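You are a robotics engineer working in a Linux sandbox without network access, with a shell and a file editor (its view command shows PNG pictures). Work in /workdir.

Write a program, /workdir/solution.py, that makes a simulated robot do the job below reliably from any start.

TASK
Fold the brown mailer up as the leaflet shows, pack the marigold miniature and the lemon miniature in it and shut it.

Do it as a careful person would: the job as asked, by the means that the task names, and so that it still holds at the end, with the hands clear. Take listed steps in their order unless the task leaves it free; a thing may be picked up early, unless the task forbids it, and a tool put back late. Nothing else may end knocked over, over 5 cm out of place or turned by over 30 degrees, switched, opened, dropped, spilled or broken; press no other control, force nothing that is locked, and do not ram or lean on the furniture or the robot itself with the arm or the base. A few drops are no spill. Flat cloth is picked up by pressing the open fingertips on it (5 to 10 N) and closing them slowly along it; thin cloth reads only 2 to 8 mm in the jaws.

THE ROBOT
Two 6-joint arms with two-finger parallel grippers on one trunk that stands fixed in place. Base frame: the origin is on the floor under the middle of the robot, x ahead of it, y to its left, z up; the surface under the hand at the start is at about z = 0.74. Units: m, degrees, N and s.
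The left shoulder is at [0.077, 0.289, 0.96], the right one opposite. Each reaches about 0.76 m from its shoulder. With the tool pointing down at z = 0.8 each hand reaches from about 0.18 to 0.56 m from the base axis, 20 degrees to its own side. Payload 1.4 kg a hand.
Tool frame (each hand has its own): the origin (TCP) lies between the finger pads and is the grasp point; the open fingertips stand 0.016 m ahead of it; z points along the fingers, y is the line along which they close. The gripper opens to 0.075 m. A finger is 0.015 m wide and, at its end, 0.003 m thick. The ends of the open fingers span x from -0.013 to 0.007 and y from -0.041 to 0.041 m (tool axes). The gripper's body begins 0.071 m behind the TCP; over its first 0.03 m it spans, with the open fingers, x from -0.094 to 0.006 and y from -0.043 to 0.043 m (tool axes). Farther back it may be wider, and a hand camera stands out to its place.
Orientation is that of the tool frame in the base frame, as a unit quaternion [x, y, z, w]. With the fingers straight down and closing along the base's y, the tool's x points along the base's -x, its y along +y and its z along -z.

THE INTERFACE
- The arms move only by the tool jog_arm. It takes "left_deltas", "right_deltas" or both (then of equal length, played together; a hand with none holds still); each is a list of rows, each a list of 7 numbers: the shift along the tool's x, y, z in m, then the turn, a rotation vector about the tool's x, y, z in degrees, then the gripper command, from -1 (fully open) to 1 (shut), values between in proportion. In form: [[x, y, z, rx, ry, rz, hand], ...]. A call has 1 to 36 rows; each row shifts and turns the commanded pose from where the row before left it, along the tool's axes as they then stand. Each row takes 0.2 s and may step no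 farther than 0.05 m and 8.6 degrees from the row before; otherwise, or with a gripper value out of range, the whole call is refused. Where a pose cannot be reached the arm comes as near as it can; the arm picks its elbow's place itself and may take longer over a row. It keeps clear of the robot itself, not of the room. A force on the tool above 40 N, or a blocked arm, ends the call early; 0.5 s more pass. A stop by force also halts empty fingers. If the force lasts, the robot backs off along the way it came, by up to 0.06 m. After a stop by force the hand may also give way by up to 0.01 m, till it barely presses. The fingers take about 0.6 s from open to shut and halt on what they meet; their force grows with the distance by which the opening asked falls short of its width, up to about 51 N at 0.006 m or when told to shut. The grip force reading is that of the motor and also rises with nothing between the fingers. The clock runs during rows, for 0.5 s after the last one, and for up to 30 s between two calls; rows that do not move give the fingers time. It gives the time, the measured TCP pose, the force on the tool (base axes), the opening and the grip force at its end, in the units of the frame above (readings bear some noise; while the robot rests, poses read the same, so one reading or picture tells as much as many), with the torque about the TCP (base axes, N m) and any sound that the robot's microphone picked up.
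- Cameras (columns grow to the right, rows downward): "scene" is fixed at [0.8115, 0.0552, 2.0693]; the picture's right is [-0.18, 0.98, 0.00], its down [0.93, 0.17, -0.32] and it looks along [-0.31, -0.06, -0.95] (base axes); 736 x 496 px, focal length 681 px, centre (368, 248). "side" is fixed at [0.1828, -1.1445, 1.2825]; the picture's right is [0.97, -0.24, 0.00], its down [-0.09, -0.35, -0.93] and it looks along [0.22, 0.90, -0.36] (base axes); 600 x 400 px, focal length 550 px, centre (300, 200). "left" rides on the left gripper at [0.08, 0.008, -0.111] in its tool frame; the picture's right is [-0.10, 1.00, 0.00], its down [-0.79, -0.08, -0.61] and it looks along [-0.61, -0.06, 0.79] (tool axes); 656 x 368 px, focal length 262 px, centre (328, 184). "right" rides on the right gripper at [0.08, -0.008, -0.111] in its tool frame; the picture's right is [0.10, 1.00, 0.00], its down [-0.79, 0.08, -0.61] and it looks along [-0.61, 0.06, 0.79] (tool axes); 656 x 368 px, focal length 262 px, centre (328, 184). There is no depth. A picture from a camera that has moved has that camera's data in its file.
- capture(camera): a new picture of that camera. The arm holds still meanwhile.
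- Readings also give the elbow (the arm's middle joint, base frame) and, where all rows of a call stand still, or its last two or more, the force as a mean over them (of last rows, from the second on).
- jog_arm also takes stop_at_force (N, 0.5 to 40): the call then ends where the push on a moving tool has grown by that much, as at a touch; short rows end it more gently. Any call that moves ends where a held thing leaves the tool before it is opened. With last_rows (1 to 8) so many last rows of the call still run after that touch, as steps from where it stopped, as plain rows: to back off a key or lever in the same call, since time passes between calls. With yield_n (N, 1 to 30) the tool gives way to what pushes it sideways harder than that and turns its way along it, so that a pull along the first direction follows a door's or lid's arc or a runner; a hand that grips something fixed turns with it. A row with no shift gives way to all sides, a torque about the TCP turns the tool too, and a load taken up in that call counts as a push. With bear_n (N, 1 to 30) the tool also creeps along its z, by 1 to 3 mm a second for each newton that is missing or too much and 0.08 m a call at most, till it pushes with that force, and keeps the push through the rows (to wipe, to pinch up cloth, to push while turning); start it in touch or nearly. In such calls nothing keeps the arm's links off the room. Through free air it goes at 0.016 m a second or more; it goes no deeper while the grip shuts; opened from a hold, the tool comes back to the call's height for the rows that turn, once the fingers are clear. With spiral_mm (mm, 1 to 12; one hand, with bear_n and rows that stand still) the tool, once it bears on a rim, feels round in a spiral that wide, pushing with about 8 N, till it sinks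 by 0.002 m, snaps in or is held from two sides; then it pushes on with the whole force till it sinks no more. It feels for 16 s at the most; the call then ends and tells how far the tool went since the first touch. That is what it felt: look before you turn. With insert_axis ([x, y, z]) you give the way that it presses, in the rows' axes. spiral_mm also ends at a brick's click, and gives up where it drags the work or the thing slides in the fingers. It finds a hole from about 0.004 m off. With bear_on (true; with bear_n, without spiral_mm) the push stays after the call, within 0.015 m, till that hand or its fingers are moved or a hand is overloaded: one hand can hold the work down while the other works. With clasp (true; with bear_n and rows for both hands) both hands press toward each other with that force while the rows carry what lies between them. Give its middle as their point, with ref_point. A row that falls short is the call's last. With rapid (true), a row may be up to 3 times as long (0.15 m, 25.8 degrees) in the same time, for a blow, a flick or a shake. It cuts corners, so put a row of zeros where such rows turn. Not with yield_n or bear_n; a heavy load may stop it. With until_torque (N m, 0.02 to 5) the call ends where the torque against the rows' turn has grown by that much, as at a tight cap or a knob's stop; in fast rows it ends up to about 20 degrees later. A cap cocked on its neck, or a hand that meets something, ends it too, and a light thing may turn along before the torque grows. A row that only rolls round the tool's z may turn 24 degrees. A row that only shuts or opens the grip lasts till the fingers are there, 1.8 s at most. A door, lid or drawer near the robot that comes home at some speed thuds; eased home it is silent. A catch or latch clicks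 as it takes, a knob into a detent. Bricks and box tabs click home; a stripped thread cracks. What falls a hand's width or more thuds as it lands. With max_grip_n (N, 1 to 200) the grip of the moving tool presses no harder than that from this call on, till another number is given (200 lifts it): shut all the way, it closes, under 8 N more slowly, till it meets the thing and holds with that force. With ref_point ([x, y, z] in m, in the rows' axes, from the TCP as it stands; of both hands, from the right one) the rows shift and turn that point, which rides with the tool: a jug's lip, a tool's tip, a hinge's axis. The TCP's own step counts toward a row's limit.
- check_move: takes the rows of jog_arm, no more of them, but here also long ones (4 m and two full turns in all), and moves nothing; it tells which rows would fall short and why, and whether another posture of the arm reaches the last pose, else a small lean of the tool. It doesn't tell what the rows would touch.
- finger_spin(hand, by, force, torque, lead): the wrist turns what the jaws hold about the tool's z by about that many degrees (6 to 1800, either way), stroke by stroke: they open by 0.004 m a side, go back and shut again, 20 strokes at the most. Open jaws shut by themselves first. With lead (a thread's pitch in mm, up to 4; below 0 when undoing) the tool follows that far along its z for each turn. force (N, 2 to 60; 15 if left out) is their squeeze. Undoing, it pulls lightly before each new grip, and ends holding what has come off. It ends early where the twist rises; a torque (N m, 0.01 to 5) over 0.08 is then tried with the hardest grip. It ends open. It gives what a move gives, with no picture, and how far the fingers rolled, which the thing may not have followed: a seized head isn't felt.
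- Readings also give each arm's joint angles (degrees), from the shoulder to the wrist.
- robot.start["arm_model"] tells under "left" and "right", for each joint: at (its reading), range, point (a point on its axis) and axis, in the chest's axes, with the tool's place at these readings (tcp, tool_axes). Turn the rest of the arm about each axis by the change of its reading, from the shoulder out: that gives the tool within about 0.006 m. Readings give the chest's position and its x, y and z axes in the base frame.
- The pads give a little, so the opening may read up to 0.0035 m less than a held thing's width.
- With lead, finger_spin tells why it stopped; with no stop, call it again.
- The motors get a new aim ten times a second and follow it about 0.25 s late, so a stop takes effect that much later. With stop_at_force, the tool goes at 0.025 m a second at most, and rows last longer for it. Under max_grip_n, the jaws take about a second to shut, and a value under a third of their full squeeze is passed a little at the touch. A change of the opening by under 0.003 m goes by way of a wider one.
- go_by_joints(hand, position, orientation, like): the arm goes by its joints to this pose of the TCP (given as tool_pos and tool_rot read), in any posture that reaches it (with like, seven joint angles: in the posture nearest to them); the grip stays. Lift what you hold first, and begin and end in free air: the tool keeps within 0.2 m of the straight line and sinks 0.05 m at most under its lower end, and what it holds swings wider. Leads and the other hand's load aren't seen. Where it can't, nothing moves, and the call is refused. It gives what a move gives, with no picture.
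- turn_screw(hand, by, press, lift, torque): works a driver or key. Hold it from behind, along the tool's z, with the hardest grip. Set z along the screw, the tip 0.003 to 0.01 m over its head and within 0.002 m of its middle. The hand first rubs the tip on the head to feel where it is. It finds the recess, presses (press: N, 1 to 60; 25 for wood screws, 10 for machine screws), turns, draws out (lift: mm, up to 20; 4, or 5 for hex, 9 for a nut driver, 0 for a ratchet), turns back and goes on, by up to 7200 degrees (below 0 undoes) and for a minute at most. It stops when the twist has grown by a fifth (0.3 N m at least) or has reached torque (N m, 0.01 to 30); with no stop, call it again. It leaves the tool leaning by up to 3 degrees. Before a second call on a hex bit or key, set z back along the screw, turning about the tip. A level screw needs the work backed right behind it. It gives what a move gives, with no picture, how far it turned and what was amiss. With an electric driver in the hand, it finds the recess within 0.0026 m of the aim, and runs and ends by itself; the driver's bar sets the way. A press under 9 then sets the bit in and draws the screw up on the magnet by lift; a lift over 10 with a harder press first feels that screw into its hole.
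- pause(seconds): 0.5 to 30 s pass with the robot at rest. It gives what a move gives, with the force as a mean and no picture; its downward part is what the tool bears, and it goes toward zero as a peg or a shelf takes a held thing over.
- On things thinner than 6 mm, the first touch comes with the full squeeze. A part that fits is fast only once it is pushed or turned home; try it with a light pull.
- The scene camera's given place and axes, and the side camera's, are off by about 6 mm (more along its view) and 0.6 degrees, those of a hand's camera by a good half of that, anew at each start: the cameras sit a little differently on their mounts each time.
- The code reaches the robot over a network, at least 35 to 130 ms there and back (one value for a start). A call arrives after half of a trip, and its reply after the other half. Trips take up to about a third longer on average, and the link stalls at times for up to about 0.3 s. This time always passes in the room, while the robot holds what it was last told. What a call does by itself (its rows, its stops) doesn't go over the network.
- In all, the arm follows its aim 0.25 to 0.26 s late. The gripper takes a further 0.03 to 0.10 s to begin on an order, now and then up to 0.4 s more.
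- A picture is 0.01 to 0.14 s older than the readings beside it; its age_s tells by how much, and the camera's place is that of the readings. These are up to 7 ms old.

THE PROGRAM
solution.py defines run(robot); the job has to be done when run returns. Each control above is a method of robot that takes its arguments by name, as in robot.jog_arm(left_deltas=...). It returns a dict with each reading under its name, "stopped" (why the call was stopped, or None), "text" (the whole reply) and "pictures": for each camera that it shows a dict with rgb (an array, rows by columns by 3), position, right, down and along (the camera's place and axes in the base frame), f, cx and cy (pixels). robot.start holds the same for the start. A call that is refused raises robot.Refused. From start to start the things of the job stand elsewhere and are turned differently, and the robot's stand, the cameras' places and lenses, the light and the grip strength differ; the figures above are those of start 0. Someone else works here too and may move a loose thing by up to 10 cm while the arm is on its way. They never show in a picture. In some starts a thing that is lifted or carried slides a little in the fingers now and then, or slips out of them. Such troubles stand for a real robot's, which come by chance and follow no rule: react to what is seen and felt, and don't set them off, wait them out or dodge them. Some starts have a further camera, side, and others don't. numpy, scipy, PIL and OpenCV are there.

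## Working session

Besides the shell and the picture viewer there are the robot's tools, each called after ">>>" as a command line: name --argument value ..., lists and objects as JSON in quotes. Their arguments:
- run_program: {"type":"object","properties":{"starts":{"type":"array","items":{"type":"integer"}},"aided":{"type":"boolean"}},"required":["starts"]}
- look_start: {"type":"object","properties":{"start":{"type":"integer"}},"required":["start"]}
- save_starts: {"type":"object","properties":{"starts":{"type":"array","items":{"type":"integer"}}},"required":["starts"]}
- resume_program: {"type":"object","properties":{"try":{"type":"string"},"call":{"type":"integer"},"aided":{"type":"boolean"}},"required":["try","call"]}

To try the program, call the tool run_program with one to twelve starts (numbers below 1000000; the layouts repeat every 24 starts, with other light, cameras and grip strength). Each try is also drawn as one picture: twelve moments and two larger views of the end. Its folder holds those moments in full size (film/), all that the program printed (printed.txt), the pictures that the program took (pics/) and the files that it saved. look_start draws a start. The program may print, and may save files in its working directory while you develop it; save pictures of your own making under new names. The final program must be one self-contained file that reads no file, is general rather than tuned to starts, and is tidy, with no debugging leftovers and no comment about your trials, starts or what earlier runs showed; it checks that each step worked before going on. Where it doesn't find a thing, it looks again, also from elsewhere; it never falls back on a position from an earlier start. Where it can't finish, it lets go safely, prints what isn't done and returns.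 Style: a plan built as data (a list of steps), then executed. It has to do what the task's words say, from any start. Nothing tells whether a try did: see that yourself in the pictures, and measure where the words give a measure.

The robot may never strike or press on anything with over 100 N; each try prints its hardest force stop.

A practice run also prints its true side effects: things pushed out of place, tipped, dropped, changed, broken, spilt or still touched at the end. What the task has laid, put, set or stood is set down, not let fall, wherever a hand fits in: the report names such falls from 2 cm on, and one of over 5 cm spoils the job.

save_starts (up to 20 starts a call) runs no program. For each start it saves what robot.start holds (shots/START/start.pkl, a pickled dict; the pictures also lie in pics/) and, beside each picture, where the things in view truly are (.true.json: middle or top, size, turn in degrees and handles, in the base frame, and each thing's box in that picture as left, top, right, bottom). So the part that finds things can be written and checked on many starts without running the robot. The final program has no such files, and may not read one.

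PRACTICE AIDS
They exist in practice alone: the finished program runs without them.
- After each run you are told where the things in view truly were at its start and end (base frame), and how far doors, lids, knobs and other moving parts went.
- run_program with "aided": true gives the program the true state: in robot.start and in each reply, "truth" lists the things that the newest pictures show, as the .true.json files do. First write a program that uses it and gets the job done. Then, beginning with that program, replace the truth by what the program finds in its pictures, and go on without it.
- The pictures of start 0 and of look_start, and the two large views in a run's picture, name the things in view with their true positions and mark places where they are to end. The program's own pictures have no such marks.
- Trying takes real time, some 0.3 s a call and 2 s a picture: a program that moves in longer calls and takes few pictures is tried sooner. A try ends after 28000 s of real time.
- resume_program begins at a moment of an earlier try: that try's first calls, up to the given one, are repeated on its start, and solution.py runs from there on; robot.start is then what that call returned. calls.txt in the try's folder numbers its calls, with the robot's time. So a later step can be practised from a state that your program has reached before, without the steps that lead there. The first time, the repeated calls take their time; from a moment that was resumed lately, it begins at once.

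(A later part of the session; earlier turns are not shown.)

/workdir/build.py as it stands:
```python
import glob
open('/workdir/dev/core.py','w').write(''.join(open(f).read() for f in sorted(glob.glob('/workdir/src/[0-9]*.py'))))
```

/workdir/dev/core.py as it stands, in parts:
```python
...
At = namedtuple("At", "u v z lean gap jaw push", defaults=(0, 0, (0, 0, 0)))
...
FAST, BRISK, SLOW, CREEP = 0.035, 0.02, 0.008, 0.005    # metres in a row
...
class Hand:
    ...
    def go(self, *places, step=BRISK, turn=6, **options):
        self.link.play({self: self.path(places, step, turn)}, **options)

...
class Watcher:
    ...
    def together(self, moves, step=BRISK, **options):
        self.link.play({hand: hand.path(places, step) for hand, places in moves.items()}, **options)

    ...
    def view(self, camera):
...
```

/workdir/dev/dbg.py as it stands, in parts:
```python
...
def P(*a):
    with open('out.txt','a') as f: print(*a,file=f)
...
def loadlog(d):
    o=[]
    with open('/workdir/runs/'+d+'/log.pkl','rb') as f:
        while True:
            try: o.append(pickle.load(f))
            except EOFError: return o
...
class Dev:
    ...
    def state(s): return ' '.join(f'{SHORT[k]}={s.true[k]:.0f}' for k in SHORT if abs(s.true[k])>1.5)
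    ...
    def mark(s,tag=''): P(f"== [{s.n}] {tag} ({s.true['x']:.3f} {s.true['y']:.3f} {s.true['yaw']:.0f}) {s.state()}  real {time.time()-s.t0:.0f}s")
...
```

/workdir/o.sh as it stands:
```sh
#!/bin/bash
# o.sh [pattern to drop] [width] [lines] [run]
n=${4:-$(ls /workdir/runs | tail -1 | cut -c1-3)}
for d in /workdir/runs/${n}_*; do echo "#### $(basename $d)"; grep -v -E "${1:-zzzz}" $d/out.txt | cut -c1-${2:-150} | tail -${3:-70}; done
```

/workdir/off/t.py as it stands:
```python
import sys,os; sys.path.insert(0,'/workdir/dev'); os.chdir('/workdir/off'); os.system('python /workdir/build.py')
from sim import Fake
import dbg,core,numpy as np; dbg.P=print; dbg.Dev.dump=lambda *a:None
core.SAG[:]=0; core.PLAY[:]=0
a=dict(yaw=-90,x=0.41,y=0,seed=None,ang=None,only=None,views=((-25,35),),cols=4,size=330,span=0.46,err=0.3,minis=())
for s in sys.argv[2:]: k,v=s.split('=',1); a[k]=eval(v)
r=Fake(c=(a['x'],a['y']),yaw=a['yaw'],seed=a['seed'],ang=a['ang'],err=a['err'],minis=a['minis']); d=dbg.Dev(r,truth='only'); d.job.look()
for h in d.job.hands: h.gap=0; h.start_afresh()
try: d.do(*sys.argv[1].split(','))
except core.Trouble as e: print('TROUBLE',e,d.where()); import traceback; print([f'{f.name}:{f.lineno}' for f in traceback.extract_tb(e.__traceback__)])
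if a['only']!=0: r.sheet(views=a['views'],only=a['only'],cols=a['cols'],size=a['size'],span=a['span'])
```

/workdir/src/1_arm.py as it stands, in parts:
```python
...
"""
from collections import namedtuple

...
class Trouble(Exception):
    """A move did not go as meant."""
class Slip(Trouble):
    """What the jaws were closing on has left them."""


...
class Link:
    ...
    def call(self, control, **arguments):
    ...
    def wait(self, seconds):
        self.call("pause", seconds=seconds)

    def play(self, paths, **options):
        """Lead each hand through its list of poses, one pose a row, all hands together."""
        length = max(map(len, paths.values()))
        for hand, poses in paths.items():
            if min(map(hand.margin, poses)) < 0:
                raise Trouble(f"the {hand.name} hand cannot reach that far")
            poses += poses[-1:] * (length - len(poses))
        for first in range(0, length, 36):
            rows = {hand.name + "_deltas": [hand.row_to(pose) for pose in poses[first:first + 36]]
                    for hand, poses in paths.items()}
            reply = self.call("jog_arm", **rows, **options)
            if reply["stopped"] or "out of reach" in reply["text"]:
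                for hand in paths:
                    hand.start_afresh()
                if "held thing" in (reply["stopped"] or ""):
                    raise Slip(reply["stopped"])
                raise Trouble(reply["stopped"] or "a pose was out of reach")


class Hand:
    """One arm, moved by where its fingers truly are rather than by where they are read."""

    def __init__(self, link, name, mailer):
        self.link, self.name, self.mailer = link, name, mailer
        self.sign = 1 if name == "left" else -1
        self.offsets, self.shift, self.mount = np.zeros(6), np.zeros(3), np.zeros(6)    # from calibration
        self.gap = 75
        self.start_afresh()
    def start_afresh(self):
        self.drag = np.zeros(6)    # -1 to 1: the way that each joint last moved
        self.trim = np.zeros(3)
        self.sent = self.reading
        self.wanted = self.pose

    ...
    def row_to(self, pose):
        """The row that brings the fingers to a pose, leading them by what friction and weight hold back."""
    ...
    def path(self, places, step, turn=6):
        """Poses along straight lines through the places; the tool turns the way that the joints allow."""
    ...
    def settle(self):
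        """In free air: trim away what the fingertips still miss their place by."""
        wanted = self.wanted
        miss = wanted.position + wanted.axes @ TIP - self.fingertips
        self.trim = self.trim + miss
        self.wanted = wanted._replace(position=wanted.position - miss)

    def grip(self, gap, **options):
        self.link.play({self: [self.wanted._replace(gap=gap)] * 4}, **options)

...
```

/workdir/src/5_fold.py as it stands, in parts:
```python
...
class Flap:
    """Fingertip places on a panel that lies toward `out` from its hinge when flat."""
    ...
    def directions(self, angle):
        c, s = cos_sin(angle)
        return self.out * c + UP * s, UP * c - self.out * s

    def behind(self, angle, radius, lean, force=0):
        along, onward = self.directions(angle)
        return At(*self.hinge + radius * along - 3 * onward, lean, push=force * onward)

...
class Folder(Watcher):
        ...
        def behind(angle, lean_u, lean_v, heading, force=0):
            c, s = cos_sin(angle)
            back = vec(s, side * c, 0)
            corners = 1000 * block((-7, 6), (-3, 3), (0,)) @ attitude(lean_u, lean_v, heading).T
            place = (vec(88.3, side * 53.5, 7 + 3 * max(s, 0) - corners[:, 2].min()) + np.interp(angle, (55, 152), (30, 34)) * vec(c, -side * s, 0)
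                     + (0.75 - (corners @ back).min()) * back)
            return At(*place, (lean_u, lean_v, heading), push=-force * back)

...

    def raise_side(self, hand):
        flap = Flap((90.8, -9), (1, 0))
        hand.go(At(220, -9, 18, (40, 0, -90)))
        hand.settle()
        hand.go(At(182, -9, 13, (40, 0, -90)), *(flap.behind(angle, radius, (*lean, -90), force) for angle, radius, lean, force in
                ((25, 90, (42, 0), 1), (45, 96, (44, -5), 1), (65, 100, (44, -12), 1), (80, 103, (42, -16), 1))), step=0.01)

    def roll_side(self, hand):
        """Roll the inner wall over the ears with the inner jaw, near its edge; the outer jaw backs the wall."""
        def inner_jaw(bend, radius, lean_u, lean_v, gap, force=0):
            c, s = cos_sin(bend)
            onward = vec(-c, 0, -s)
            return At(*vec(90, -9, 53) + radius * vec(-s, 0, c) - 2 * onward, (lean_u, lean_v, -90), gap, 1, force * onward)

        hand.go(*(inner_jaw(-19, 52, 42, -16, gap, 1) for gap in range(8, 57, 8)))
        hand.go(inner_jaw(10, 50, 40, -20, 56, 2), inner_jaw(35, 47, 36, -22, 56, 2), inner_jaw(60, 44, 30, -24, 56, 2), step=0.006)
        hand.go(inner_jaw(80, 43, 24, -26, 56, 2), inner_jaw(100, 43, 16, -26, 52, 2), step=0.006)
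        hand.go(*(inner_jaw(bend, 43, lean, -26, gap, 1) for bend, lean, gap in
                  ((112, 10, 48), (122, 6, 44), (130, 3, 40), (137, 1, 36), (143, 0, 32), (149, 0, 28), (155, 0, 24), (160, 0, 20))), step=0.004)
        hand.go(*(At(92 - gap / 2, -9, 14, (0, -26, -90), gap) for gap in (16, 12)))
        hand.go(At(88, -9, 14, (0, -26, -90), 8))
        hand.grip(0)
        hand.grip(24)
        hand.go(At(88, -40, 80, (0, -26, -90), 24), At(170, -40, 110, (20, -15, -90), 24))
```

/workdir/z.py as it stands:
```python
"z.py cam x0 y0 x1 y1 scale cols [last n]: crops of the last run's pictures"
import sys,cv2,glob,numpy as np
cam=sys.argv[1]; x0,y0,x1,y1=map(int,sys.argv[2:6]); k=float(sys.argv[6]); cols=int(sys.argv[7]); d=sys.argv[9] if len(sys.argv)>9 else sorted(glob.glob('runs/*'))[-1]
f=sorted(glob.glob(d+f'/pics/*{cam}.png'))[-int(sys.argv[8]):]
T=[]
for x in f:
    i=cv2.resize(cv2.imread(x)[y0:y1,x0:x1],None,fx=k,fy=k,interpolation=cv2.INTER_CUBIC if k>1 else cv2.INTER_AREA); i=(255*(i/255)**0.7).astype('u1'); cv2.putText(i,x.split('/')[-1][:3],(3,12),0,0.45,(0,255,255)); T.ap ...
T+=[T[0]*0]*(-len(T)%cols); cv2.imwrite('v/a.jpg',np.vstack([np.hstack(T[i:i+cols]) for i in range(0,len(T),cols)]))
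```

```bash
cd /workdir; ./o.sh zzz 170 70 059; ./o.sh zzz 170 40 058; ls runs/059_start4 runs/059_start4/film | head -40
```

```text
#### 059_start4
[181 397s] raise_side: F=85 B=84 L=9 lfe=88 lbe=86 lo=10 lt=9 rfe=87 rbe=89 l(222 -9 16.0) F(-0 -1 2)
[182 401s] raise_side: lo=72 lt=16 li=5 l(107 -10 101.6) F(1 6 -2)
== [182] raise_side:left (0.438 -0.006 -88) F=85 B=84 L=8 lfe=88 lbe=86 lo=72 lt=16 li=5 rfe=87 rbe=89  real 13s
[183 403s] roll_side: lo=47 lt=13 li=2 l(125 -5 84.2) F(-0 -4 3) o56.0
[184 406s] roll_side: lbe=90 lo=90 l(68 -9 67.9) F(3 -7 7) o55.7
[185 408s] roll_side: lo=80 l(71 -9 40.3) F(4 -4 5) o51.9
[186 410s] roll_side: lbe=86 lo=63 lt=32 li=34 l(102 -9 22.4) F(6 -8 29) o26.7
[187 412s] roll_side:  l(102 -9 22.3) F(5 -6 23) o26.7
[188 412s] roll_side: lfe=85 l(102 -9 22.5) F(3 -4 24) o26.7
[189 414s] grip<roll_side:  l(102 -9 22.5) F(3 -5 24) o26.6
[190 415s] grip<roll_side:  l(102 -9 22.4) F(4 -4 22) o26.7
   STOP: stopped in row 4 (left hand): the held thing left the tool; the commanded pose is now the measured one
[191 416s] roll_side: lfe=88 lo=75 lt=14 li=15 l(92 -23 42.2) F(-0 -0 1) o26.6
TROUBLE stopped in row 4 (left hand): the held thing left the tool; the commanded pose is now the measured one
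#### 058_start4
== [166] look (0.438 -0.005 -88) F=85 B=84 L=9 lfe=88 lbe=86 rfe=87 rbe=89  real 1s
[167 374s] lift_side: F=85 B=84 L=9 lfe=88 lbe=86 rfe=87 rbe=89 l(229 4 81.2) F(1 -7 -0)
[168 376s] lift_edge<lift_side:  l(217 1 32.1) F(3 -6 2)
[169 376s] feel<lift_edge:  l(219 2 17.0) F(0 -1 3)
[170 378s] feel<lift_edge:  l(219 0 7.5) F(0 0 2)
[171 378s] feel<lift_edge:  l(218 1 2.6) F(2 -2 3)
[172 379s] feel<lift_edge:  l(218 0 0.2) F(2 -5 4)
[173 380s] feel<lift_edge:  l(218 1 -1.6) F(1 -0 2)
[174 381s] feel<lift_edge:  l(218 1 -2.5) F(1 -2 6)
[175 383s] lift_edge<lift_side:  l(200 2 -2.6) F(12 -8 5)
[176 384s] lift_edge<lift_side:  l(199 2 -2.9) F(4 -4 5)
[177 389s] lift_edge<lift_side: lo=29 lt=25 li=14 l(161 3 76.6) F(1 1 -3)
[178 392s] lift_edge<lift_side wait: 
[179 395s] lift_edge<lift_side: lo=10 lt=9 li=-0 l(233 0 51.4) F(-1 -1 3)
== [179] lift_side:left (0.438 -0.006 -88) F=85 B=84 L=9 lfe=88 lbe=86 lo=10 lt=9 rfe=87 rbe=89  real 50s
== [180] look (0.438 -0.006 -88) F=85 B=84 L=9 lfe=88 lbe=86 lo=10 lt=9 rfe=87 rbe=89  real 51s
[181 397s] raise_side:  l(222 -8 16.2) F(-1 -1 2)
[182 401s] raise_side: lbe=89 lo=89 lt=16 li=4 l(86 -10 75.9) F(-0 5 -2)
[183 404s] raise_side wait: 
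[184 406s] raise_side: lbe=86 lo=48 lt=12 l(164 -6 48.3) F(-2 -6 2)
== [184] raise_side:left (0.438 -0.006 -88) F=85 B=84 L=8 lfe=88 lbe=86 lo=48 lt=12 rfe=87 rbe=89  real 75s
== [185] look (0.438 -0.006 -88) F=85 B=84 L=8 lfe=88 lbe=86 lo=48 lt=12 rfe=87 rbe=89  real 77s
[186 408s] roll_side:  l(160 -11 51.6) F(1 4 -3) o44.0
[187 411s] roll_side: F=71 B=69 lfe=143 lbe=140 lo=112 lt=25 li=8 l(67 -16 55.7) F(-2 3 -2) o44.1
[188 414s] roll_side: F=68 lfe=155 lbe=155 lo=121 lt=54 li=14 l(54 -8 41.8) F(3 -6 4) o44.1
[189 417s] roll_side: F=63 B=58 lfe=172 lbe=171 lo=106 lt=152 li=-21 l(74 -7 32.5) F(-1 -2 15) o17.1
[190 418s] roll_side: lt=150 li=-17 l(76 -7 32.3) F(-3 -4 17) o16.9
   STOP: stopped in row 1 (left hand): the force on the tool passed its limit at 40 N (the readings are from after the stop); the commanded pose is n
[191 418s] grip<roll_side: F=66 lfe=167 lbe=165 lo=91 lt=163 li=-12 l(83 -8 35.2) F(0 1 12) o9.9
TROUBLE stopped in row 1 (left hand): the force on the tool passed its limit at 40 N (the readings are from after the stop); the commanded pose is now the measured one
runs/059_start4:
calls.txt
film
film.png
log.pkl
out.txt
pics
printed.txt
solution.py

runs/059_start4/film:
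00_372s.png
01_372s.png
02_392s.png
03_392s.png
04_392s.png
05_395s.png
06_395s.png
07_416s.png
08_416s.png
09_416s.png
10_416s.png
11_416s.png
```

View /workdir/start0/pics/000_scene.png

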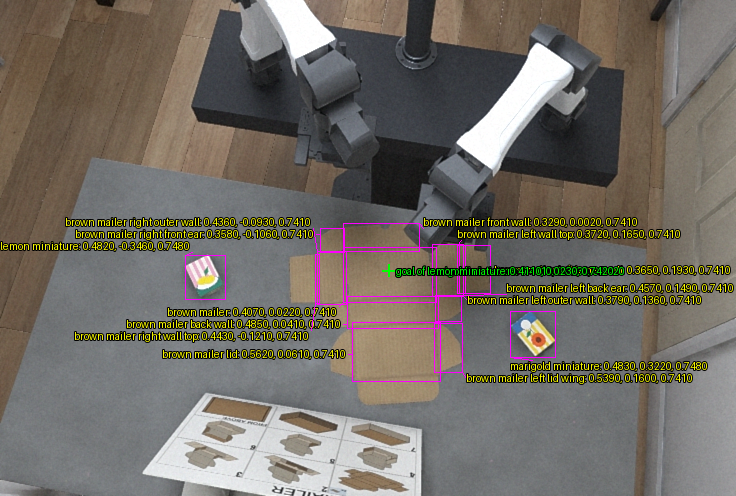

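```bash
cd /workdir; python - <<'E'
import re
s=open('src/5_fold.py').read()
i=s.index('    def raise_side(self, hand):')
s=s[:i]+'''    def raise_side(self, hand):
        flap = Flap((90.8, -9), (1, 0))

        def sweep(*rows, step):
            hand.go(*(flap.behind(angle, radius, (*lean, -90), force) for angle, radius, lean, force in rows), step=step)

        hand.go(At(220, -9, 18, (40, 0, -90)))
        hand.settle()
        hand.go(At(182, -9, 13, (40, 0, -90)), step=0.012)
        sweep((25, 90, (42, 0), 1), (45, 90, (44, -5), 1), (65, 88, (44, -10), 1), (88, 80, (42, -14), 1), step=0.012)
        self.link.wait(3)
        sweep((60, 90, (44, -10), 0), (32, 100, (42, -4), 0), step=BRISK)

    def roll_side(self, hand):
        """Roll the inner wall over the ears with the inner jaw, near its edge; the outer jaw backs the wall."""
        def inner_jaw(outer, bend, radius, lean_u, lean_v, gap, force=0):
            wall = Flap((90.8, -9), (1, 0))
            knee = wall.hinge + 54.8 * wall.directions(outer)[0] + 4.6 * wall.directions(outer + bend / 2)[0]
            along, onward = wall.directions(outer + bend)
            return At(*knee + radius * along - 3 * onward, (lean_u, lean_v, -90), gap, 1, force * onward)

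        hand.go(inner_jaw(30, 10, 42, 42, -4, 50))
        hand.grip(50)
        hand.settle()
        hand.go(inner_jaw(50, 12, 42, 44, -8, 50, 1), inner_jaw(70, 14, 42, 44, -12, 50, 1), inner_jaw(88, 16, 43, 42, -16, 50, 1), step=0.01)
        hand.go(inner_jaw(90, 35, 43, 36, -22, 50, 2), inner_jaw(90, 55, 42, 30, -24, 50, 2), step=0.006)
        hand.go(inner_jaw(90, 75, 41, 22, -26, 50, 2), inner_jaw(90, 90, 40, 16, -26, 50, 2), step=0.006)
        hand.go(*(inner_jaw(90, bend, 39, lean, -26, gap, 1) for bend, lean, gap in
                  ((102, 12, 47), (114, 8, 44), (124, 5, 40), (133, 2, 36))), step=0.004)
        hand.go(*(inner_jaw(90, bend, 39, lean, -26, gap, 1) for bend, lean, gap in
                  ((141, 0, 32), (148, 0, 28), (155, 0, 24), (161, 0, 20))), step=0.004)
        hand.go(*(At(92 - gap / 2, -9, 16, (0, -26, -90), gap) for gap in (16, 12)))
        hand.go(At(88, -9, 16, (0, -26, -90), 8))
        hand.grip(0)
        hand.grip(24)
        hand.go(At(88, -40, 80, (0, -26, -90), 24), At(170, -40, 110, (20, -15, -90), 24))
'''
open('src/5_fold.py','w').write(s)
E
python off/t.py hold_inside:right,raise_side:left,roll_side:left "ang={'B':85,'F':85,'L':9,'lfe':88,'lbe':86,'rfe':87,'rbe':89,'lo':10,'lt':9}" only=0 2>&1 | cut -c1-220 | tail -22
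```

```text
[4 7s] feel<hold_down:  r(42 -7 5.1) F(1 -4 12)  r.f:base=10 | gap120 lim(52, 'r')
[5 9s] hold_down<hold_inside:  r(42 -7 5.0) F(-2 1 17)  r.f:base=18 | gap120 lim(51, 'r')
== [5] hold_inside:right (0.410 0.001 -90) F=84 B=81 L=9 lfe=88 lbe=86 lo=9 lt=9 rfe=87 rbe=89  real 1s
[6 12s] raise_side: B=80 l(220 -9 18.2) F(0 -6 3)  r.f:base=19 | gap120 lim(17, 'l')
[7 14s] raise_side: lo=0 lt=13 li=4 l(199 -10 6.0) F(15 5 1)  r.f:base=20 l.f:li=10 | gap120 lim(47, 'l')
[8 17s] raise_side: lo=67 lt=40 li=20 l(94 -11 82.8) F(2 5 0)  r.f:base=20 l.f:li=9 | gap119 lim(43, 'l')
[9 20s] raise_side wait:   r.f:base=20 l.f:li=3 | gap9  lim(999,)
[10 21s] raise_side: lo=33 lt=18 li=6 l(176 -8 51.0) F(-3 -6 2)  r.f:base=20 l.f:li=2 | gap118 lim(45, 'l')
== [10] raise_side:left (0.410 0.001 -90) F=84 B=78 L=9 lfe=88 lbe=86 lo=33 lt=18 li=6 rfe=87 rbe=89  real 2s
[11 22s] roll_side: B=77 l(194 -8 38.2) F(-3 -6 2) o49.8  r.f:base=19 | gap120 lim(46, 'l')
[12 24s] grip<roll_side:  l(194 -8 38.1) F(-3 -6 2) o50.0  r.f:base=19 | gap120 lim(46, 'l')
[13 27s] roll_side: lo=81 lt=22 l(106 -9 82.5) F(3 6 -3) o49.9  r.f:base=19 l.f:li=1 | gap108 lim(43, 'l')
[14 28s] roll_side: lbe=92 lo=91 lt=37 li=17 l(78 -9 72.6) F(4 -4 3) o50.0  r.f:base=19 l.f:li=2 | gap77 lim(48, 'l')
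[15 30s] roll_side: lt=51 li=39 l(71 -10 53.6) F(4 -5 5) o50.0  r.f:base=19 l.f:li=3 | gap67 lim(49, 'l')
[16 32s] roll_side: lt=62 li=71 l(76 -11 31.6) F(4 -4 6) o36.0  r.f:base=20 l.f:li=3 l.f:lo=2 | gap52 lim(53, 'l')
[17 33s] roll_side: lbe=88 li=100 l(85 -10 20.0) F(0 -2 8) o20.3  r.f:base=19 l.f:li=3 l.f:lo=3 | gap44 lim(60, 'l')
[18 34s] roll_side: lt=59 li=112 l(87 -9 16.7) F(-2 1 2) o12.4  r.f:base=20 l.f:lo=4 l.f:li=3 | gap48 lim(59, 'l')
[19 35s] roll_side: lt=64 l(89 -9 16.0) F(-2 3 -1) o8.7  r.f:base=19 l.f:lo=6 l.f:li=4 | gap53 lim(59, 'l')
[20 36s] grip<roll_side: li=117 l(88 -9 16.1) F(1 0 -1) o5.1  r.f:base=20 l.f:lo=29 l.f:li=25 | gap55 lim(59, 'l')
[21 38s] grip<roll_side: lt=68 li=91 l(83 -8 17.5) F(-1 -0 1) o24.1  r.f:base=22 l.f:lo=24 l.f:li=20 | gap54 lim(59, 'l')
[22 40s] roll_side: lo=88 li=82 l(170 -40 109.8) F(-3 6 -2) o24.0  r.f:base=20 l.f:li=3 | gap54 lim(52, 'l')
== [22] roll_side:left (0.411 0.001 -90) F=83 B=78 L=8 lfe=88 lbe=88 lo=88 lt=67 li=82 rfe=87 rbe=89  real 5s
```

```bash
cd /workdir; python build.py; cat solution.py
```

```text
import sys; sys.path.insert(0,'/workdir/dev')
from dbg import *
@guard
def run(robot):
    d=Dev(robot,('058_start4',180),truth='only')
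    d.do('raise_side:left','roll_side:left','look')
```

>>> resume_program --try "058_start4" --call 180 --aided true

```text
start 4: the program ran to its end; ended at 421 s after 13 calls; force stops 0; side effects: mailer is still touched; mailer left inner is still touched; picture: runs/060_start4/film.png
truly, at the start (base frame, m): brown mailer middle [0.454, 0.009, 0.741], turned -48.0 degrees; marigold miniature middle [0.494, 0.405, 0.748], turned 73.0 degrees; brown mailer inside top [0.457, 0.012, 0.742], turned -48.0 degrees; lemon miniature middle [0.462, -0.319, 0.748], turned -31.0 degrees; brown mailer front wall middle [0.394, -0.045, 0.741], turned to 0.0 degrees (shut 90.0, open 0.0); brown mailer left front ear middle [0.32, 0.038, 0.741], turned to -0.0 degrees (shut 90.0, open 0.0); brown mailer right front ear middle [0.47, -0.127, 0.741], turned to -0.0 degrees (shut 90.0, open 0.0); brown mailer left inner wall middle [0.335, 0.139, 0.741], turned to 0.0 degrees (shut 90.0, open 0.0); brown mailer left wall top middle [0.354, 0.118, 0.741], turned to 0.0 degrees (shut 90.0, open 0.0); brown mailer left outer wall middle [0.374, 0.096, 0.741], turned to -0.0 degrees (shut 90.0, open 0.0); brown mailer left back ear middle [0.437, 0.145, 0.741], turned to 0.0 degrees (shut 90.0, open 0.0); brown mailer right outer wall middle [0.533, -0.078, 0.741], turned to -0.0 degrees (shut 90.0, open 0.0); brown mailer right wall top middle [0.553, -0.1, 0.741], turned to 0.0 degrees (shut 90.0, open 0.0); brown mailer right inner wall middle [0.572, -0.121, 0.741], turned to 0.0 degrees (shut 90.0, open 0.0); brown mailer back wall middle [0.513, 0.063, 0.741], turned to -0.0 degrees (shut 90.0, open 0.0); brown mailer left lid wing middle [0.504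, 0.193, 0.741], turned to 0.0 degrees (shut 90.0, open 0.0)
truly, at the end (base frame, m): brown mailer middle [0.429, -0.009, 0.741], turned -88.0 degrees; marigold miniature middle [0.494, 0.405, 0.748], turned 73.0 degrees; brown mailer inside top [0.433, -0.009, 0.742], turned -88.0 degrees; lemon miniature middle [0.462, -0.319, 0.748], turned -31.0 degrees; brown mailer left front ear middle [0.395, 0.079, 0.768], turned to 89.4 degrees (shut 90.0, open 0.0); brown mailer left inner wall middle [0.427, 0.074, 0.77], turned to 94.3 degrees (shut 90.0, open 0.0); brown mailer left outer wall middle [0.427, 0.082, 0.768], turned to 89.2 degrees (shut 90.0, open 0.0); brown mailer left wall top middle [0.427, 0.08, 0.796], turned to 77.6 degrees (shut 90.0, open 0.0); brown mailer right front ear middle [0.4, -0.099, 0.768], turned to 87.0 degrees (shut 90.0, open 0.0); brown mailer left back ear middle [0.459, 0.081, 0.768], turned to 89.4 degrees (shut 90.0, open 0.0); brown mailer front wall middle [0.374, -0.011, 0.768], turned to 85.4 degrees (shut 90.0, open 0.0); brown mailer right back ear middle [0.464, -0.097, 0.768], turned to 88.9 degrees (shut 90.0, open 0.0); brown mailer right outer wall middle [0.433, -0.127, 0.741], turned to 0.0 degrees (shut 90.0, open 0.0); brown mailer back wall middle [0.485, -0.007, 0.768], turned to 85.4 degrees (shut 90.0, open 0.0); brown mailer right wall top middle [0.433, -0.156, 0.741], turned to -0.0 degrees (shut 90.0, open 0.0); brown mailer left lid wing middle [0.48, 0.095, 0.849], turned to 1.0 degrees (shut 90.0, open 0.0)
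truly, parts that move: brown mailer front wall turns from 90 (shut) to 0 (open) degrees: 0 at the start, 0 to 85.4 on the way, 85.4 at the end; brown mailer left front ear turns from 90 (shut) to 0 (open) degrees: -0 at the start, -0 to 90.1 on the way, 89.4 at the end; brown mailer right front ear turns from 90 (shut) to 0 (open) degrees: -0 at the start, -0 to 87.1 on the way, 87 at the end; brown mailer left inner wall turns from 90 (shut) to 0 (open) degrees: 0 at the start, -0.2 to 94.3 on the way, 94.3 at the end; brown mailer left wall top turns from 90 (shut) to 0 (open) degrees: 0 at the start, 0 to 99.2 on the way, 77.6 at the end; brown mailer left outer wall turns from 90 (shut) to 0 (open) degrees: -0 at the start, -0 to 90.4 on the way, 89.2 at the end; brown mailer left back ear turns from 90 (shut) to 0 (open) degrees: 0 at the start, 0 to 90.1 on the way, 89.4 at the end; brown mailer right outer wall turns from 90 (shut) to 0 (open) degrees: -0 at the start, -0 to -0 on the way, 0 at the end
```

```bash
cd /workdir; ./o.sh zzz 200 40
```

```text
#### 060_start4
[181 397s] raise_side: F=85 B=84 L=9 lfe=88 lbe=86 lo=10 lt=9 rfe=87 rbe=89 l(222 -9 16.0) F(-0 -1 2)
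[182 398s] raise_side: lo=14 lt=13 li=3 l(181 -9 13.8) F(2 5 -2)
[183 401s] raise_side: lo=82 lt=17 li=5 l(92 -12 82.2) F(-1 5 -3)
[184 405s] raise_side wait: 
[185 407s] raise_side: lo=44 lt=11 li=1 l(176 -7 52.5) F(-2 -6 1)
== [185] raise_side:left (0.438 -0.006 -88) F=85 B=84 L=8 lfe=88 lbe=86 lo=44 lt=11 rfe=87 rbe=89  real 20s
[186 408s] roll_side:  l(193 -7 40.1) F(-1 -6 3) o50.0
[187 409s] grip<roll_side:  l(192 -7 39.7) F(-1 -6 2) o50.0
[188 412s] roll_side: lo=87 lt=14 l(102 -9 84.5) F(-0 7 -2) o50.0
[189 414s] roll_side: lfe=90 lbe=90 lo=90 lt=39 li=13 l(76 -10 72.9) F(2 -4 1) o50.1
[190 416s] roll_side: lt=74 l(70 -11 54.2) F(3 -4 3) o50.1
[191 418s] roll_side: lt=96 li=33 l(73 -10 31.6) F(4 -4 2) o36.3
[192 419s] roll_side: lt=99 li=62 l(83 -10 19.6) F(-0 -2 3) o20.4
   STOP: stopped in row 2 (left hand): the held thing left the tool; the commanded pose is now the measured one
[193 420s] roll_side: lt=78 li=94 l(86 -9 18.0) F(-1 -1 -0) o12.3
TROUBLE stopped in row 2 (left hand): the held thing left the tool; the commanded pose is now the measured one
```

```bash
cd /workdir; python - <<'E'
s=open('src/1_arm.py').read()
a=s.index('    def play(self, paths'); b=s.index('class Hand:')
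s=s[:a]+'''    def play(self, paths, carrying=False, **options):
        """Lead each hand through its list of poses, one pose a row, all hands together."""
        length, done = max(map(len, paths.values())), 0
        for hand, poses in paths.items():
            if min(map(hand.margin, poses)) < 0:
                raise Trouble(f"the {hand.name} hand cannot reach that far")
            poses += poses[-1:] * (length - len(poses))
        while done < length:
            rows = {hand.name + "_deltas": [hand.row_to(pose) for pose in poses[done:done + 36]] for hand, poses in paths.items()}
            reply = self.call("jog_arm", **rows, **options)
            stop = reply["stopped"] or ("a pose was out of reach" if "out of reach" in reply["text"] else "")
            if not stop:
                done += 36
            elif "held thing" in stop and not carrying:
                row = re.search(r"row (\\d+)", stop)
                done += int(row[1]) if row else 36
                for hand, poses in paths.items():
                    hand.sent, hand.wanted = hand.reading, poses[min(done, length) - 1]
            else:
                for hand in paths:
                    hand.start_afresh()
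                raise Slip(stop) if "held thing" in stop else Trouble(stop)


'''+s[b:]
s=s.replace('from collections import namedtuple','import re\nfrom collections import namedtuple')
s=s.replace('"""What the jaws were closing on has left them."""','"""What the jaws carried has left them."""')
open('src/1_arm.py','w').write(s)
E
python build.py; grep -n "" runs/060_start4/calls.txt | tail -5 | cut -c1-250
```

```text
189:189 414.0 s jog_arm
190:190 415.6 s jog_arm
191:191 417.8 s jog_arm
192:192 419.2 s jog_arm
193:193 420.5 s jog_arm
```

>>> resume_program --try "058_start4" --call 180 --aided true

```text
start 4: the program ran to its end; ended at 428 s after 18 calls; force stops 0; side effects: mailer is still touched; picture: runs/061_start4/film.png
truly, at the start (base frame, m): brown mailer middle [0.454, 0.009, 0.741], turned -48.0 degrees; marigold miniature middle [0.494, 0.405, 0.748], turned 73.0 degrees; brown mailer inside top [0.457, 0.012, 0.742], turned -48.0 degrees; lemon miniature middle [0.462, -0.319, 0.748], turned -31.0 degrees; brown mailer front wall middle [0.394, -0.045, 0.741], turned to 0.0 degrees (shut 90.0, open 0.0); brown mailer left front ear middle [0.32, 0.038, 0.741], turned to -0.0 degrees (shut 90.0, open 0.0); brown mailer right front ear middle [0.47, -0.127, 0.741], turned to -0.0 degrees (shut 90.0, open 0.0); brown mailer left inner wall middle [0.335, 0.139, 0.741], turned to 0.0 degrees (shut 90.0, open 0.0); brown mailer left wall top middle [0.354, 0.118, 0.741], turned to 0.0 degrees (shut 90.0, open 0.0); brown mailer left outer wall middle [0.374, 0.096, 0.741], turned to -0.0 degrees (shut 90.0, open 0.0); brown mailer left back ear middle [0.437, 0.145, 0.741], turned to 0.0 degrees (shut 90.0, open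 0.0); brown mailer right outer wall middle [0.533, -0.078, 0.741], turned to -0.0 degrees (shut 90.0, open 0.0); brown mailer right wall top middle [0.553, -0.1, 0.741], turned to 0.0 degrees (shut 90.0, open 0.0); brown mailer right inner wall middle [0.572, -0.121, 0.741], turned to 0.0 degrees (shut 90.0, open 0.0); brown mailer back wall middle [0.513, 0.063, 0.741], turned to -0.0 degrees (shut 90.0, open 0.0); brown mailer left lid wing middle [0.504, 0.193, 0.741], turned to 0.0 degrees (shut 90.0, open 0.0)
truly, at the end (base frame, m): brown mailer middle [0.43, -0.009, 0.741], turned -88.0 degrees; marigold miniature middle [0.494, 0.405, 0.748], turned 73.0 degrees; brown mailer inside top [0.434, -0.009, 0.742], turned -88.0 degrees; lemon miniature middle [0.462, -0.319, 0.748], turned -31.0 degrees; brown mailer right front ear middle [0.4, -0.099, 0.768], turned to 87.0 degrees (shut 90.0, open 0.0); brown mailer front wall middle [0.374, -0.01, 0.768], turned to 85.1 degrees (shut 90.0, open 0.0); brown mailer right back ear middle [0.465, -0.097, 0.768], turned to 88.9 degrees (shut 90.0, open 0.0); brown mailer right outer wall middle [0.433, -0.127, 0.741], turned to 0.1 degrees (shut 90.0, open 0.0); brown mailer back wall middle [0.485, -0.007, 0.768], turned to 85.0 degrees (shut 90.0, open 0.0); brown mailer right wall top middle [0.434, -0.156, 0.741], turned to -0.0 degrees (shut 90.0, open 0.0); brown mailer left wall top middle [0.427, 0.08, 0.796], turned to 73.1 degrees (shut 90.0, open 0.0); brown mailer lid middle [0.484, -0.007, 0.847], turned to 8.7 degrees (shut 90.0, open 0.0); brown mailer left lid wing middle [0.481, 0.095, 0.849], turned to 1.0 degrees (shut 90.0, open 0.0); brown mailer right lid wing middle [0.487, -0.11, 0.849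], turned to 0.8 degrees (shut 90.0, open 0.0); brown mailer left front ear middle [0.395, 0.079, 0.768], turned to 89.4 degrees (shut 90.0, open 0.0); brown mailer left inner wall middle [0.427, 0.077, 0.77], turned to 105.6 degrees (shut 90.0, open 0.0)
truly, parts that move: brown mailer front wall turns from 90 (shut) to 0 (open) degrees: 0 at the start, 0 to 85.3 on the way, 85.1 at the end; brown mailer left front ear turns from 90 (shut) to 0 (open) degrees: -0 at the start, -0 to 90 on the way, 89.4 at the end; brown mailer right front ear turns from 90 (shut) to 0 (open) degrees: -0 at the start, -0 to 87.1 on the way, 87 at the end; brown mailer left inner wall turns from 90 (shut) to 0 (open) degrees: 0 at the start, -0.2 to 106.4 on the way, 105.6 at the end; brown mailer left wall top turns from 90 (shut) to 0 (open) degrees: 0 at the start, 0 to 98.7 on the way, 73.1 at the end; brown mailer left outer wall turns from 90 (shut) to 0 (open) degrees: -0 at the start, -0 to 90.5 on the way, 89.6 at the end; brown mailer left back ear turns from 90 (shut) to 0 (open) degrees: 0 at the start, 0 to 90.4 on the way, 89.4 at the end; brown mailer right outer wall turns from 90 (shut) to 0 (open) degrees: -0 at the start, -0 to 0.1 on the way, 0.1 at the end
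```

```bash
cd /workdir; ./o.sh zzz 200 14
```

```text
#### 061_start4
[188 412s] roll_side: lo=87 lt=14 l(103 -10 84.4) F(0 5 -3) o50.0
[189 414s] roll_side: lbe=90 lo=90 lt=39 li=13 l(76 -10 73.1) F(3 -6 3) o50.1
[190 416s] roll_side: lt=74 l(70 -11 54.2) F(3 -4 2) o50.1
[191 418s] roll_side: lt=95 li=35 l(73 -10 31.5) F(4 -4 3) o36.3
[192 420s] roll_side: lt=99 li=63 l(83 -9 19.7) F(-1 -1 5) o19.7
   STOP: stopped in row 2 (left hand): the held thing left the tool; the commanded pose is now the measured one
[193 421s] roll_side: lt=80 li=91 l(85 -9 19.4) F(2 -1 1) o12.5
   STOP: stopped in row 1 (left hand): the held thing left the tool; the commanded pose is now the measured one
[194 422s] roll_side: lt=73 li=106 l(88 -9 18.4) F(2 -3 -1) o8.7
[195 424s] grip<roll_side:  l(88 -10 18.1) F(3 -5 3) o5.5
[196 425s] grip<roll_side:  l(88 -10 17.4) F(1 -3 2) o23.5
[197 428s] roll_side:  l(172 -41 108.3) F(-2 6 -1) o23.5
== [197] roll_side:left (0.439 -0.006 -88) F=85 B=85 L=9 lfe=89 lbe=89 lo=89 lt=73 li=106 rfe=87 rbe=89  real 88s
== [198] look (0.439 -0.006 -88) F=85 B=85 L=9 lfe=89 lbe=89 lo=89 lt=73 li=106 rfe=87 rbe=89  real 89s
```

```bash
cd /workdir; cat > solution.py <<'E'
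import sys; sys.path.insert(0,'/workdir/dev')
from dbg import *
@guard
def run(robot):
    d=Dev(robot,('061_start4',197),truth='only'); j=d.job; h=j.left
    j.view('right'); j.view('left')
    lean=(0,-20,-90)
    h.go(At(120,-9,90,lean),At(88,-9,75,lean)); h.settle()
    h.go(At(88,-9,58,lean),step=CREEP)
    for f in (4,8,14,22):
        h.go(At(88,-9,55.5,lean,push=(0,0,-f)),step=CREEP); P(d.state()); P(j.link.readings['text'][-300:].replace('\n',' | ')[:0])
    h.go(At(88,-9,75,lean),step=SLOW)
    h.go(At(170,-40,110,(20,-15,-90)))
    j.view('right'); d.mark()
E
```

```text
(no output)
```

>>> resume_program --try "061_start4" --call 197 --aided true

```text
start 4: the program ran to its end; ended at 439 s after 11 calls; force stops 0; side effects: mailer is still touched; picture: runs/062_start4/film.png
truly, at the start (base frame, m): brown mailer middle [0.454, 0.009, 0.741], turned -48.0 degrees; marigold miniature middle [0.494, 0.405, 0.748], turned 73.0 degrees; brown mailer inside top [0.457, 0.012, 0.742], turned -48.0 degrees; lemon miniature middle [0.462, -0.319, 0.748], turned -31.0 degrees; brown mailer front wall middle [0.394, -0.045, 0.741], turned to 0.0 degrees (shut 90.0, open 0.0); brown mailer left front ear middle [0.32, 0.038, 0.741], turned to -0.0 degrees (shut 90.0, open 0.0); brown mailer right front ear middle [0.47, -0.127, 0.741], turned to -0.0 degrees (shut 90.0, open 0.0); brown mailer left inner wall middle [0.335, 0.139, 0.741], turned to 0.0 degrees (shut 90.0, open 0.0); brown mailer left wall top middle [0.354, 0.118, 0.741], turned to 0.0 degrees (shut 90.0, open 0.0); brown mailer left outer wall middle [0.374, 0.096, 0.741], turned to -0.0 degrees (shut 90.0, open 0.0); brown mailer left back ear middle [0.437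, 0.145, 0.741], turned to 0.0 degrees (shut 90.0, open 0.0); brown mailer right outer wall middle [0.533, -0.078, 0.741], turned to -0.0 degrees (shut 90.0, open 0.0); brown mailer right wall top middle [0.553, -0.1, 0.741], turned to 0.0 degrees (shut 90.0, open 0.0); brown mailer right inner wall middle [0.572, -0.121, 0.741], turned to 0.0 degrees (shut 90.0, open 0.0); brown mailer back wall middle [0.513, 0.063, 0.741], turned to -0.0 degrees (shut 90.0, open 0.0); brown mailer left lid wing middle [0.504, 0.193, 0.741], turned to 0.0 degrees (shut 90.0, open 0.0)
truly, at the end (base frame, m): brown mailer middle [0.43, -0.009, 0.741], turned -88.0 degrees; marigold miniature middle [0.494, 0.405, 0.748], turned 73.0 degrees; brown mailer inside top [0.434, -0.008, 0.742], turned -88.0 degrees; lemon miniature middle [0.462, -0.319, 0.748], turned -31.0 degrees; brown mailer right front ear middle [0.4, -0.099, 0.768], turned to 87.0 degrees (shut 90.0, open 0.0); brown mailer front wall middle [0.374, -0.01, 0.768], turned to 85.1 degrees (shut 90.0, open 0.0); brown mailer right back ear middle [0.465, -0.096, 0.768], turned to 88.9 degrees (shut 90.0, open 0.0); brown mailer right outer wall middle [0.433, -0.126, 0.741], turned to 0.1 degrees (shut 90.0, open 0.0); brown mailer back wall middle [0.486, -0.007, 0.768], turned to 84.7 degrees (shut 90.0, open 0.0); brown mailer right wall top middle [0.434, -0.156, 0.741], turned to -0.0 degrees (shut 90.0, open 0.0); brown mailer left wall top middle [0.427, 0.08, 0.796], turned to 73.2 degrees (shut 90.0, open 0.0); brown mailer lid middle [0.486, -0.007, 0.847], turned to 7.9 degrees (shut 90.0, open 0.0); brown mailer left lid wing middle [0.483, 0.095, 0.849], turned to 1.0 degrees (shut 90.0, open 0.0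); brown mailer right lid wing middle [0.489, -0.109, 0.849], turned to 0.8 degrees (shut 90.0, open 0.0); brown mailer left inner wall middle [0.427, 0.077, 0.77], turned to 105.4 degrees (shut 90.0, open 0.0); brown mailer right inner wall middle [0.435, -0.185, 0.741], turned to -0.0 degrees (shut 90.0, open 0.0)
truly, parts that move: brown mailer front wall turns from 90 (shut) to 0 (open) degrees: 0 at the start, 0 to 85.3 on the way, 85.1 at the end; brown mailer left front ear turns from 90 (shut) to 0 (open) degrees: -0 at the start, -0 to 90 on the way, 89.4 at the end; brown mailer right front ear turns from 90 (shut) to 0 (open) degrees: -0 at the start, -0 to 87.1 on the way, 87 at the end; brown mailer left inner wall turns from 90 (shut) to 0 (open) degrees: 0 at the start, -0.2 to 106.4 on the way, 105.4 at the end; brown mailer left wall top turns from 90 (shut) to 0 (open) degrees: 0 at the start, 0 to 98.7 on the way, 73.2 at the end; brown mailer left outer wall turns from 90 (shut) to 0 (open) degrees: -0 at the start, -0 to 90.5 on the way, 89.6 at the end; brown mailer left back ear turns from 90 (shut) to 0 (open) degrees: 0 at the start, 0 to 90.4 on the way, 89.4 at the end; brown mailer right outer wall turns from 90 (shut) to 0 (open) degrees: -0 at the start, -0 to 0.1 on the way, 0.1 at the end
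```

```bash
cd /workdir; ./o.sh '^$' 200 24; ls runs/062_start4/pics | tail; python z.py right 0 0 656 368 1.4 1 2
```

```text
#### 062_start4
[200 430s] : F=85 B=85 L=7 lfe=90 lbe=89 lo=90 lt=73 li=106 rfe=87 rbe=89 l(87 -10 74.8) F(3 -3 0)
[201 431s] :  l(89 -10 59.3) F(1 0 4)
[202 432s] :  l(90 -10 56.7) F(1 -3 7)
F=85 B=85 L=7 lfe=89 lbe=89 lo=90 lt=73 li=105 rfe=87 rbe=89
[203 433s] :  l(89 -10 56.3) F(0 -0 12)
F=85 B=85 L=7 lfe=89 lbe=89 lo=90 lt=73 li=105 rfe=87 rbe=89
[204 434s] :  l(89 -11 55.4) F(-1 1 15)
F=85 B=85 L=7 lfe=89 lbe=89 lo=90 lt=73 li=105 rfe=87 rbe=89
[205 436s] :  l(90 -13 53.6) F(-1 -1 21)
F=85 B=85 L=7 lfe=89 lbe=89 lo=90 lt=73 li=105 rfe=87 rbe=89
[206 437s] :  l(89 -10 74.6) F(-0 -0 -4)
[207 439s] :  l(173 -40 110.1) F(-1 5 -0)
== [208]  (0.439 -0.006 -88) F=85 B=85 L=8 lfe=89 lbe=89 lo=89 lt=73 li=105 rfe=87 rbe=89  real 27s
243_right.json
243_right.png
244_left.json
244_left.png
253_right.json
253_right.png
```

View /workdir/v/a.jpg

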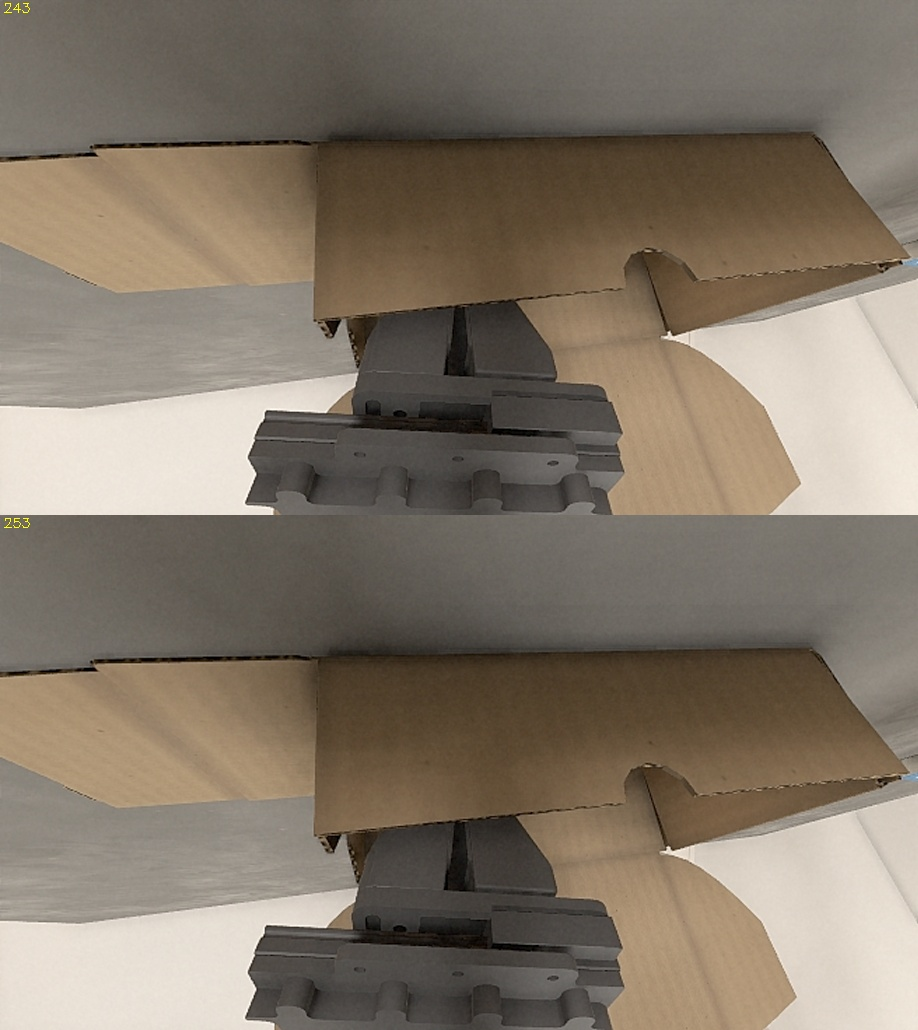

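```bash
cd /workdir; python - <<'E'
import sys; sys.path.insert(0,'dev')
from dbg import *
for e in loadlog('061_start4'):
    if e['n'] in(193,194,195,196): print(e['n'],{k:v for k,v in e['readings'].items() if not k.startswith(('right_','chest','truth','left_j','left_e','left_t','left_w'))}); print([ (t['name'][13:],t['now']) for t in e['readings']['truth'] if 'left' in t['name'] and 'now' in t])
print(e['readings']['truth'][4:7])
E
grep -il "click" runs/*/out.txt runs/*/printed.txt runs/*/calls.txt | head; grep -ih "sound\|thud" runs/*/out.txt | sort | uniq -c | head
```

```text
193 {'stopped': 'stopped in row 2 (left hand): the held thing left the tool; the commanded pose is now the measured one', 'time': 421.1, 'left_ft_force': [-0.7, 1.5, 1.2], 'left_opening': 0.0125, 'left_grasp_force': 3.4, "left joints allow a turn about the tool's z of": [40.0, -80.0], "right joints allow a turn about the tool's z of": [90.0, -150.0], 'taken': '', 'left_mean force': [-5.26, -1.78, 1.78], 'the left forearm leant on something, up to 4 N': '', 'stopped in row 2 (left hand)': 'the held thing left the tool; the commanded pose is now the measured one'}
[('left front ear', 89.4), ('left inner wall', 90.6), ('left outer wall', 89.6), ('left wall top', 80.1), ('left back ear', 89.4), ('left lid wing', 1.0)]
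194 {'stopped': 'stopped in row 1 (left hand): the held thing left the tool; the commanded pose is now the measured one', 'time': 422.1, 'left_ft_force': [-3.5, 1.9, -0.8], 'left_opening': 0.0087, 'left_grasp_force': 0.0, "left joints allow a turn about the tool's z of": [40.0, -80.0], "right joints allow a turn about the tool's z of": [90.0, -150.0], 'taken': '', 'left_mean force': [-5.26, -1.78, 1.78], 'the left forearm leant on something, up to 4 N': '', 'stopped in row 2 (left hand)': 'the held thing left the tool; the commanded pose is now the measured one', 'stopped in row 1 (left hand)': 'the held thing left the tool; the commanded pose is now the measured one'}
[('left front ear', 89.4), ('left inner wall', 105.8), ('left outer wall', 89.6), ('left wall top', 73.1), ('left back ear', 89.5), ('left lid wing', 1.0)]
195 {'stopped': None, 'time': 423.6, 'left_ft_force': [-5.5, 3.0, 3.1], 'left_opening': 0.0055, 'left_grasp_force': 54.2, "left joints allow a turn about the tool's z of": [50.0, -80.0], "right joints allow a turn about the tool's z of": [90.0, -150.0], 'taken': '', 'left_mean force': [-5.09, 3.58, 2.17], 'the left forearm leant on something, up to 4 N': '', 'stopped in row 2 (left hand)': 'the held thing left the tool; the commanded pose is now the measured one', 'stopped in row 1 (left hand)': 'the held thing left the tool; the commanded pose is now the measured one'}
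[('left front ear', 89.5), ('left inner wall', 106.4), ('left outer wall', 89.7), ('left wall top', 73.9), ('left back ear', 89.5), ('left lid wing', 1.0)]
196 {'stopped': None, 'time': 425.2, 'left_ft_force': [-3.1, 1.0, 1.6], 'left_opening': 0.0235, 'left_grasp_force': 0.1, "left joints allow a turn about the tool's z of": [50.0, -80.0], "right joints allow a turn about the tool's z of": [90.0, -150.0], 'taken': '', 'left_mean force': [-1.65, 1.16, 1.86], 'the left forearm leant on something, up to 4 N': '', 'stopped in row 2 (left hand)': 'the held thing left the tool; the commanded pose is now the measured one', 'stopped in row 1 (left hand)': 'the held thing left the tool; the commanded pose is now the measured one'}
[('left front ear', 89.4), ('left inner wall', 105.6), ('left outer wall', 89.6), ('left wall top', 73.2), ('left back ear', 89.4), ('left lid wing', 1.0)]
[{'name': 'brown mailer right front ear', 'centre': [0.4, -0.099, 0.768], 'handles': [[0.418, -0.1, 0.766]], 'moves': 'turns', 'axis': [-0.09, 0.0, 1.0], 'pivot': [0.376, -0.099, 0.768], 'now': 87.0, 'shut_open': [90.0, 0.0]}, {'name': 'brown mailer front wall', 'centre': [0.374, -0.01, 0.768], 'moves': 'turns', 'axis': [-0.03, 1.0, 0.0], 'pivot': [0.376, -0.01, 0.741], 'now': 85.1, 'shut_open': [90.0, 0.0]}, {'name': 'brown mailer right back ear', 'centre': [0.465, -0.097, 0.768], 'handles': [[0.446, -0.098, 0.766]], 'moves': 'turns', 'axis': [-0.09, 0.0, -1.0], 'pivot': [0.488, -0.095, 0.768], 'now': 88.9, 'shut_open': [90.0, 0.0]}]
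```

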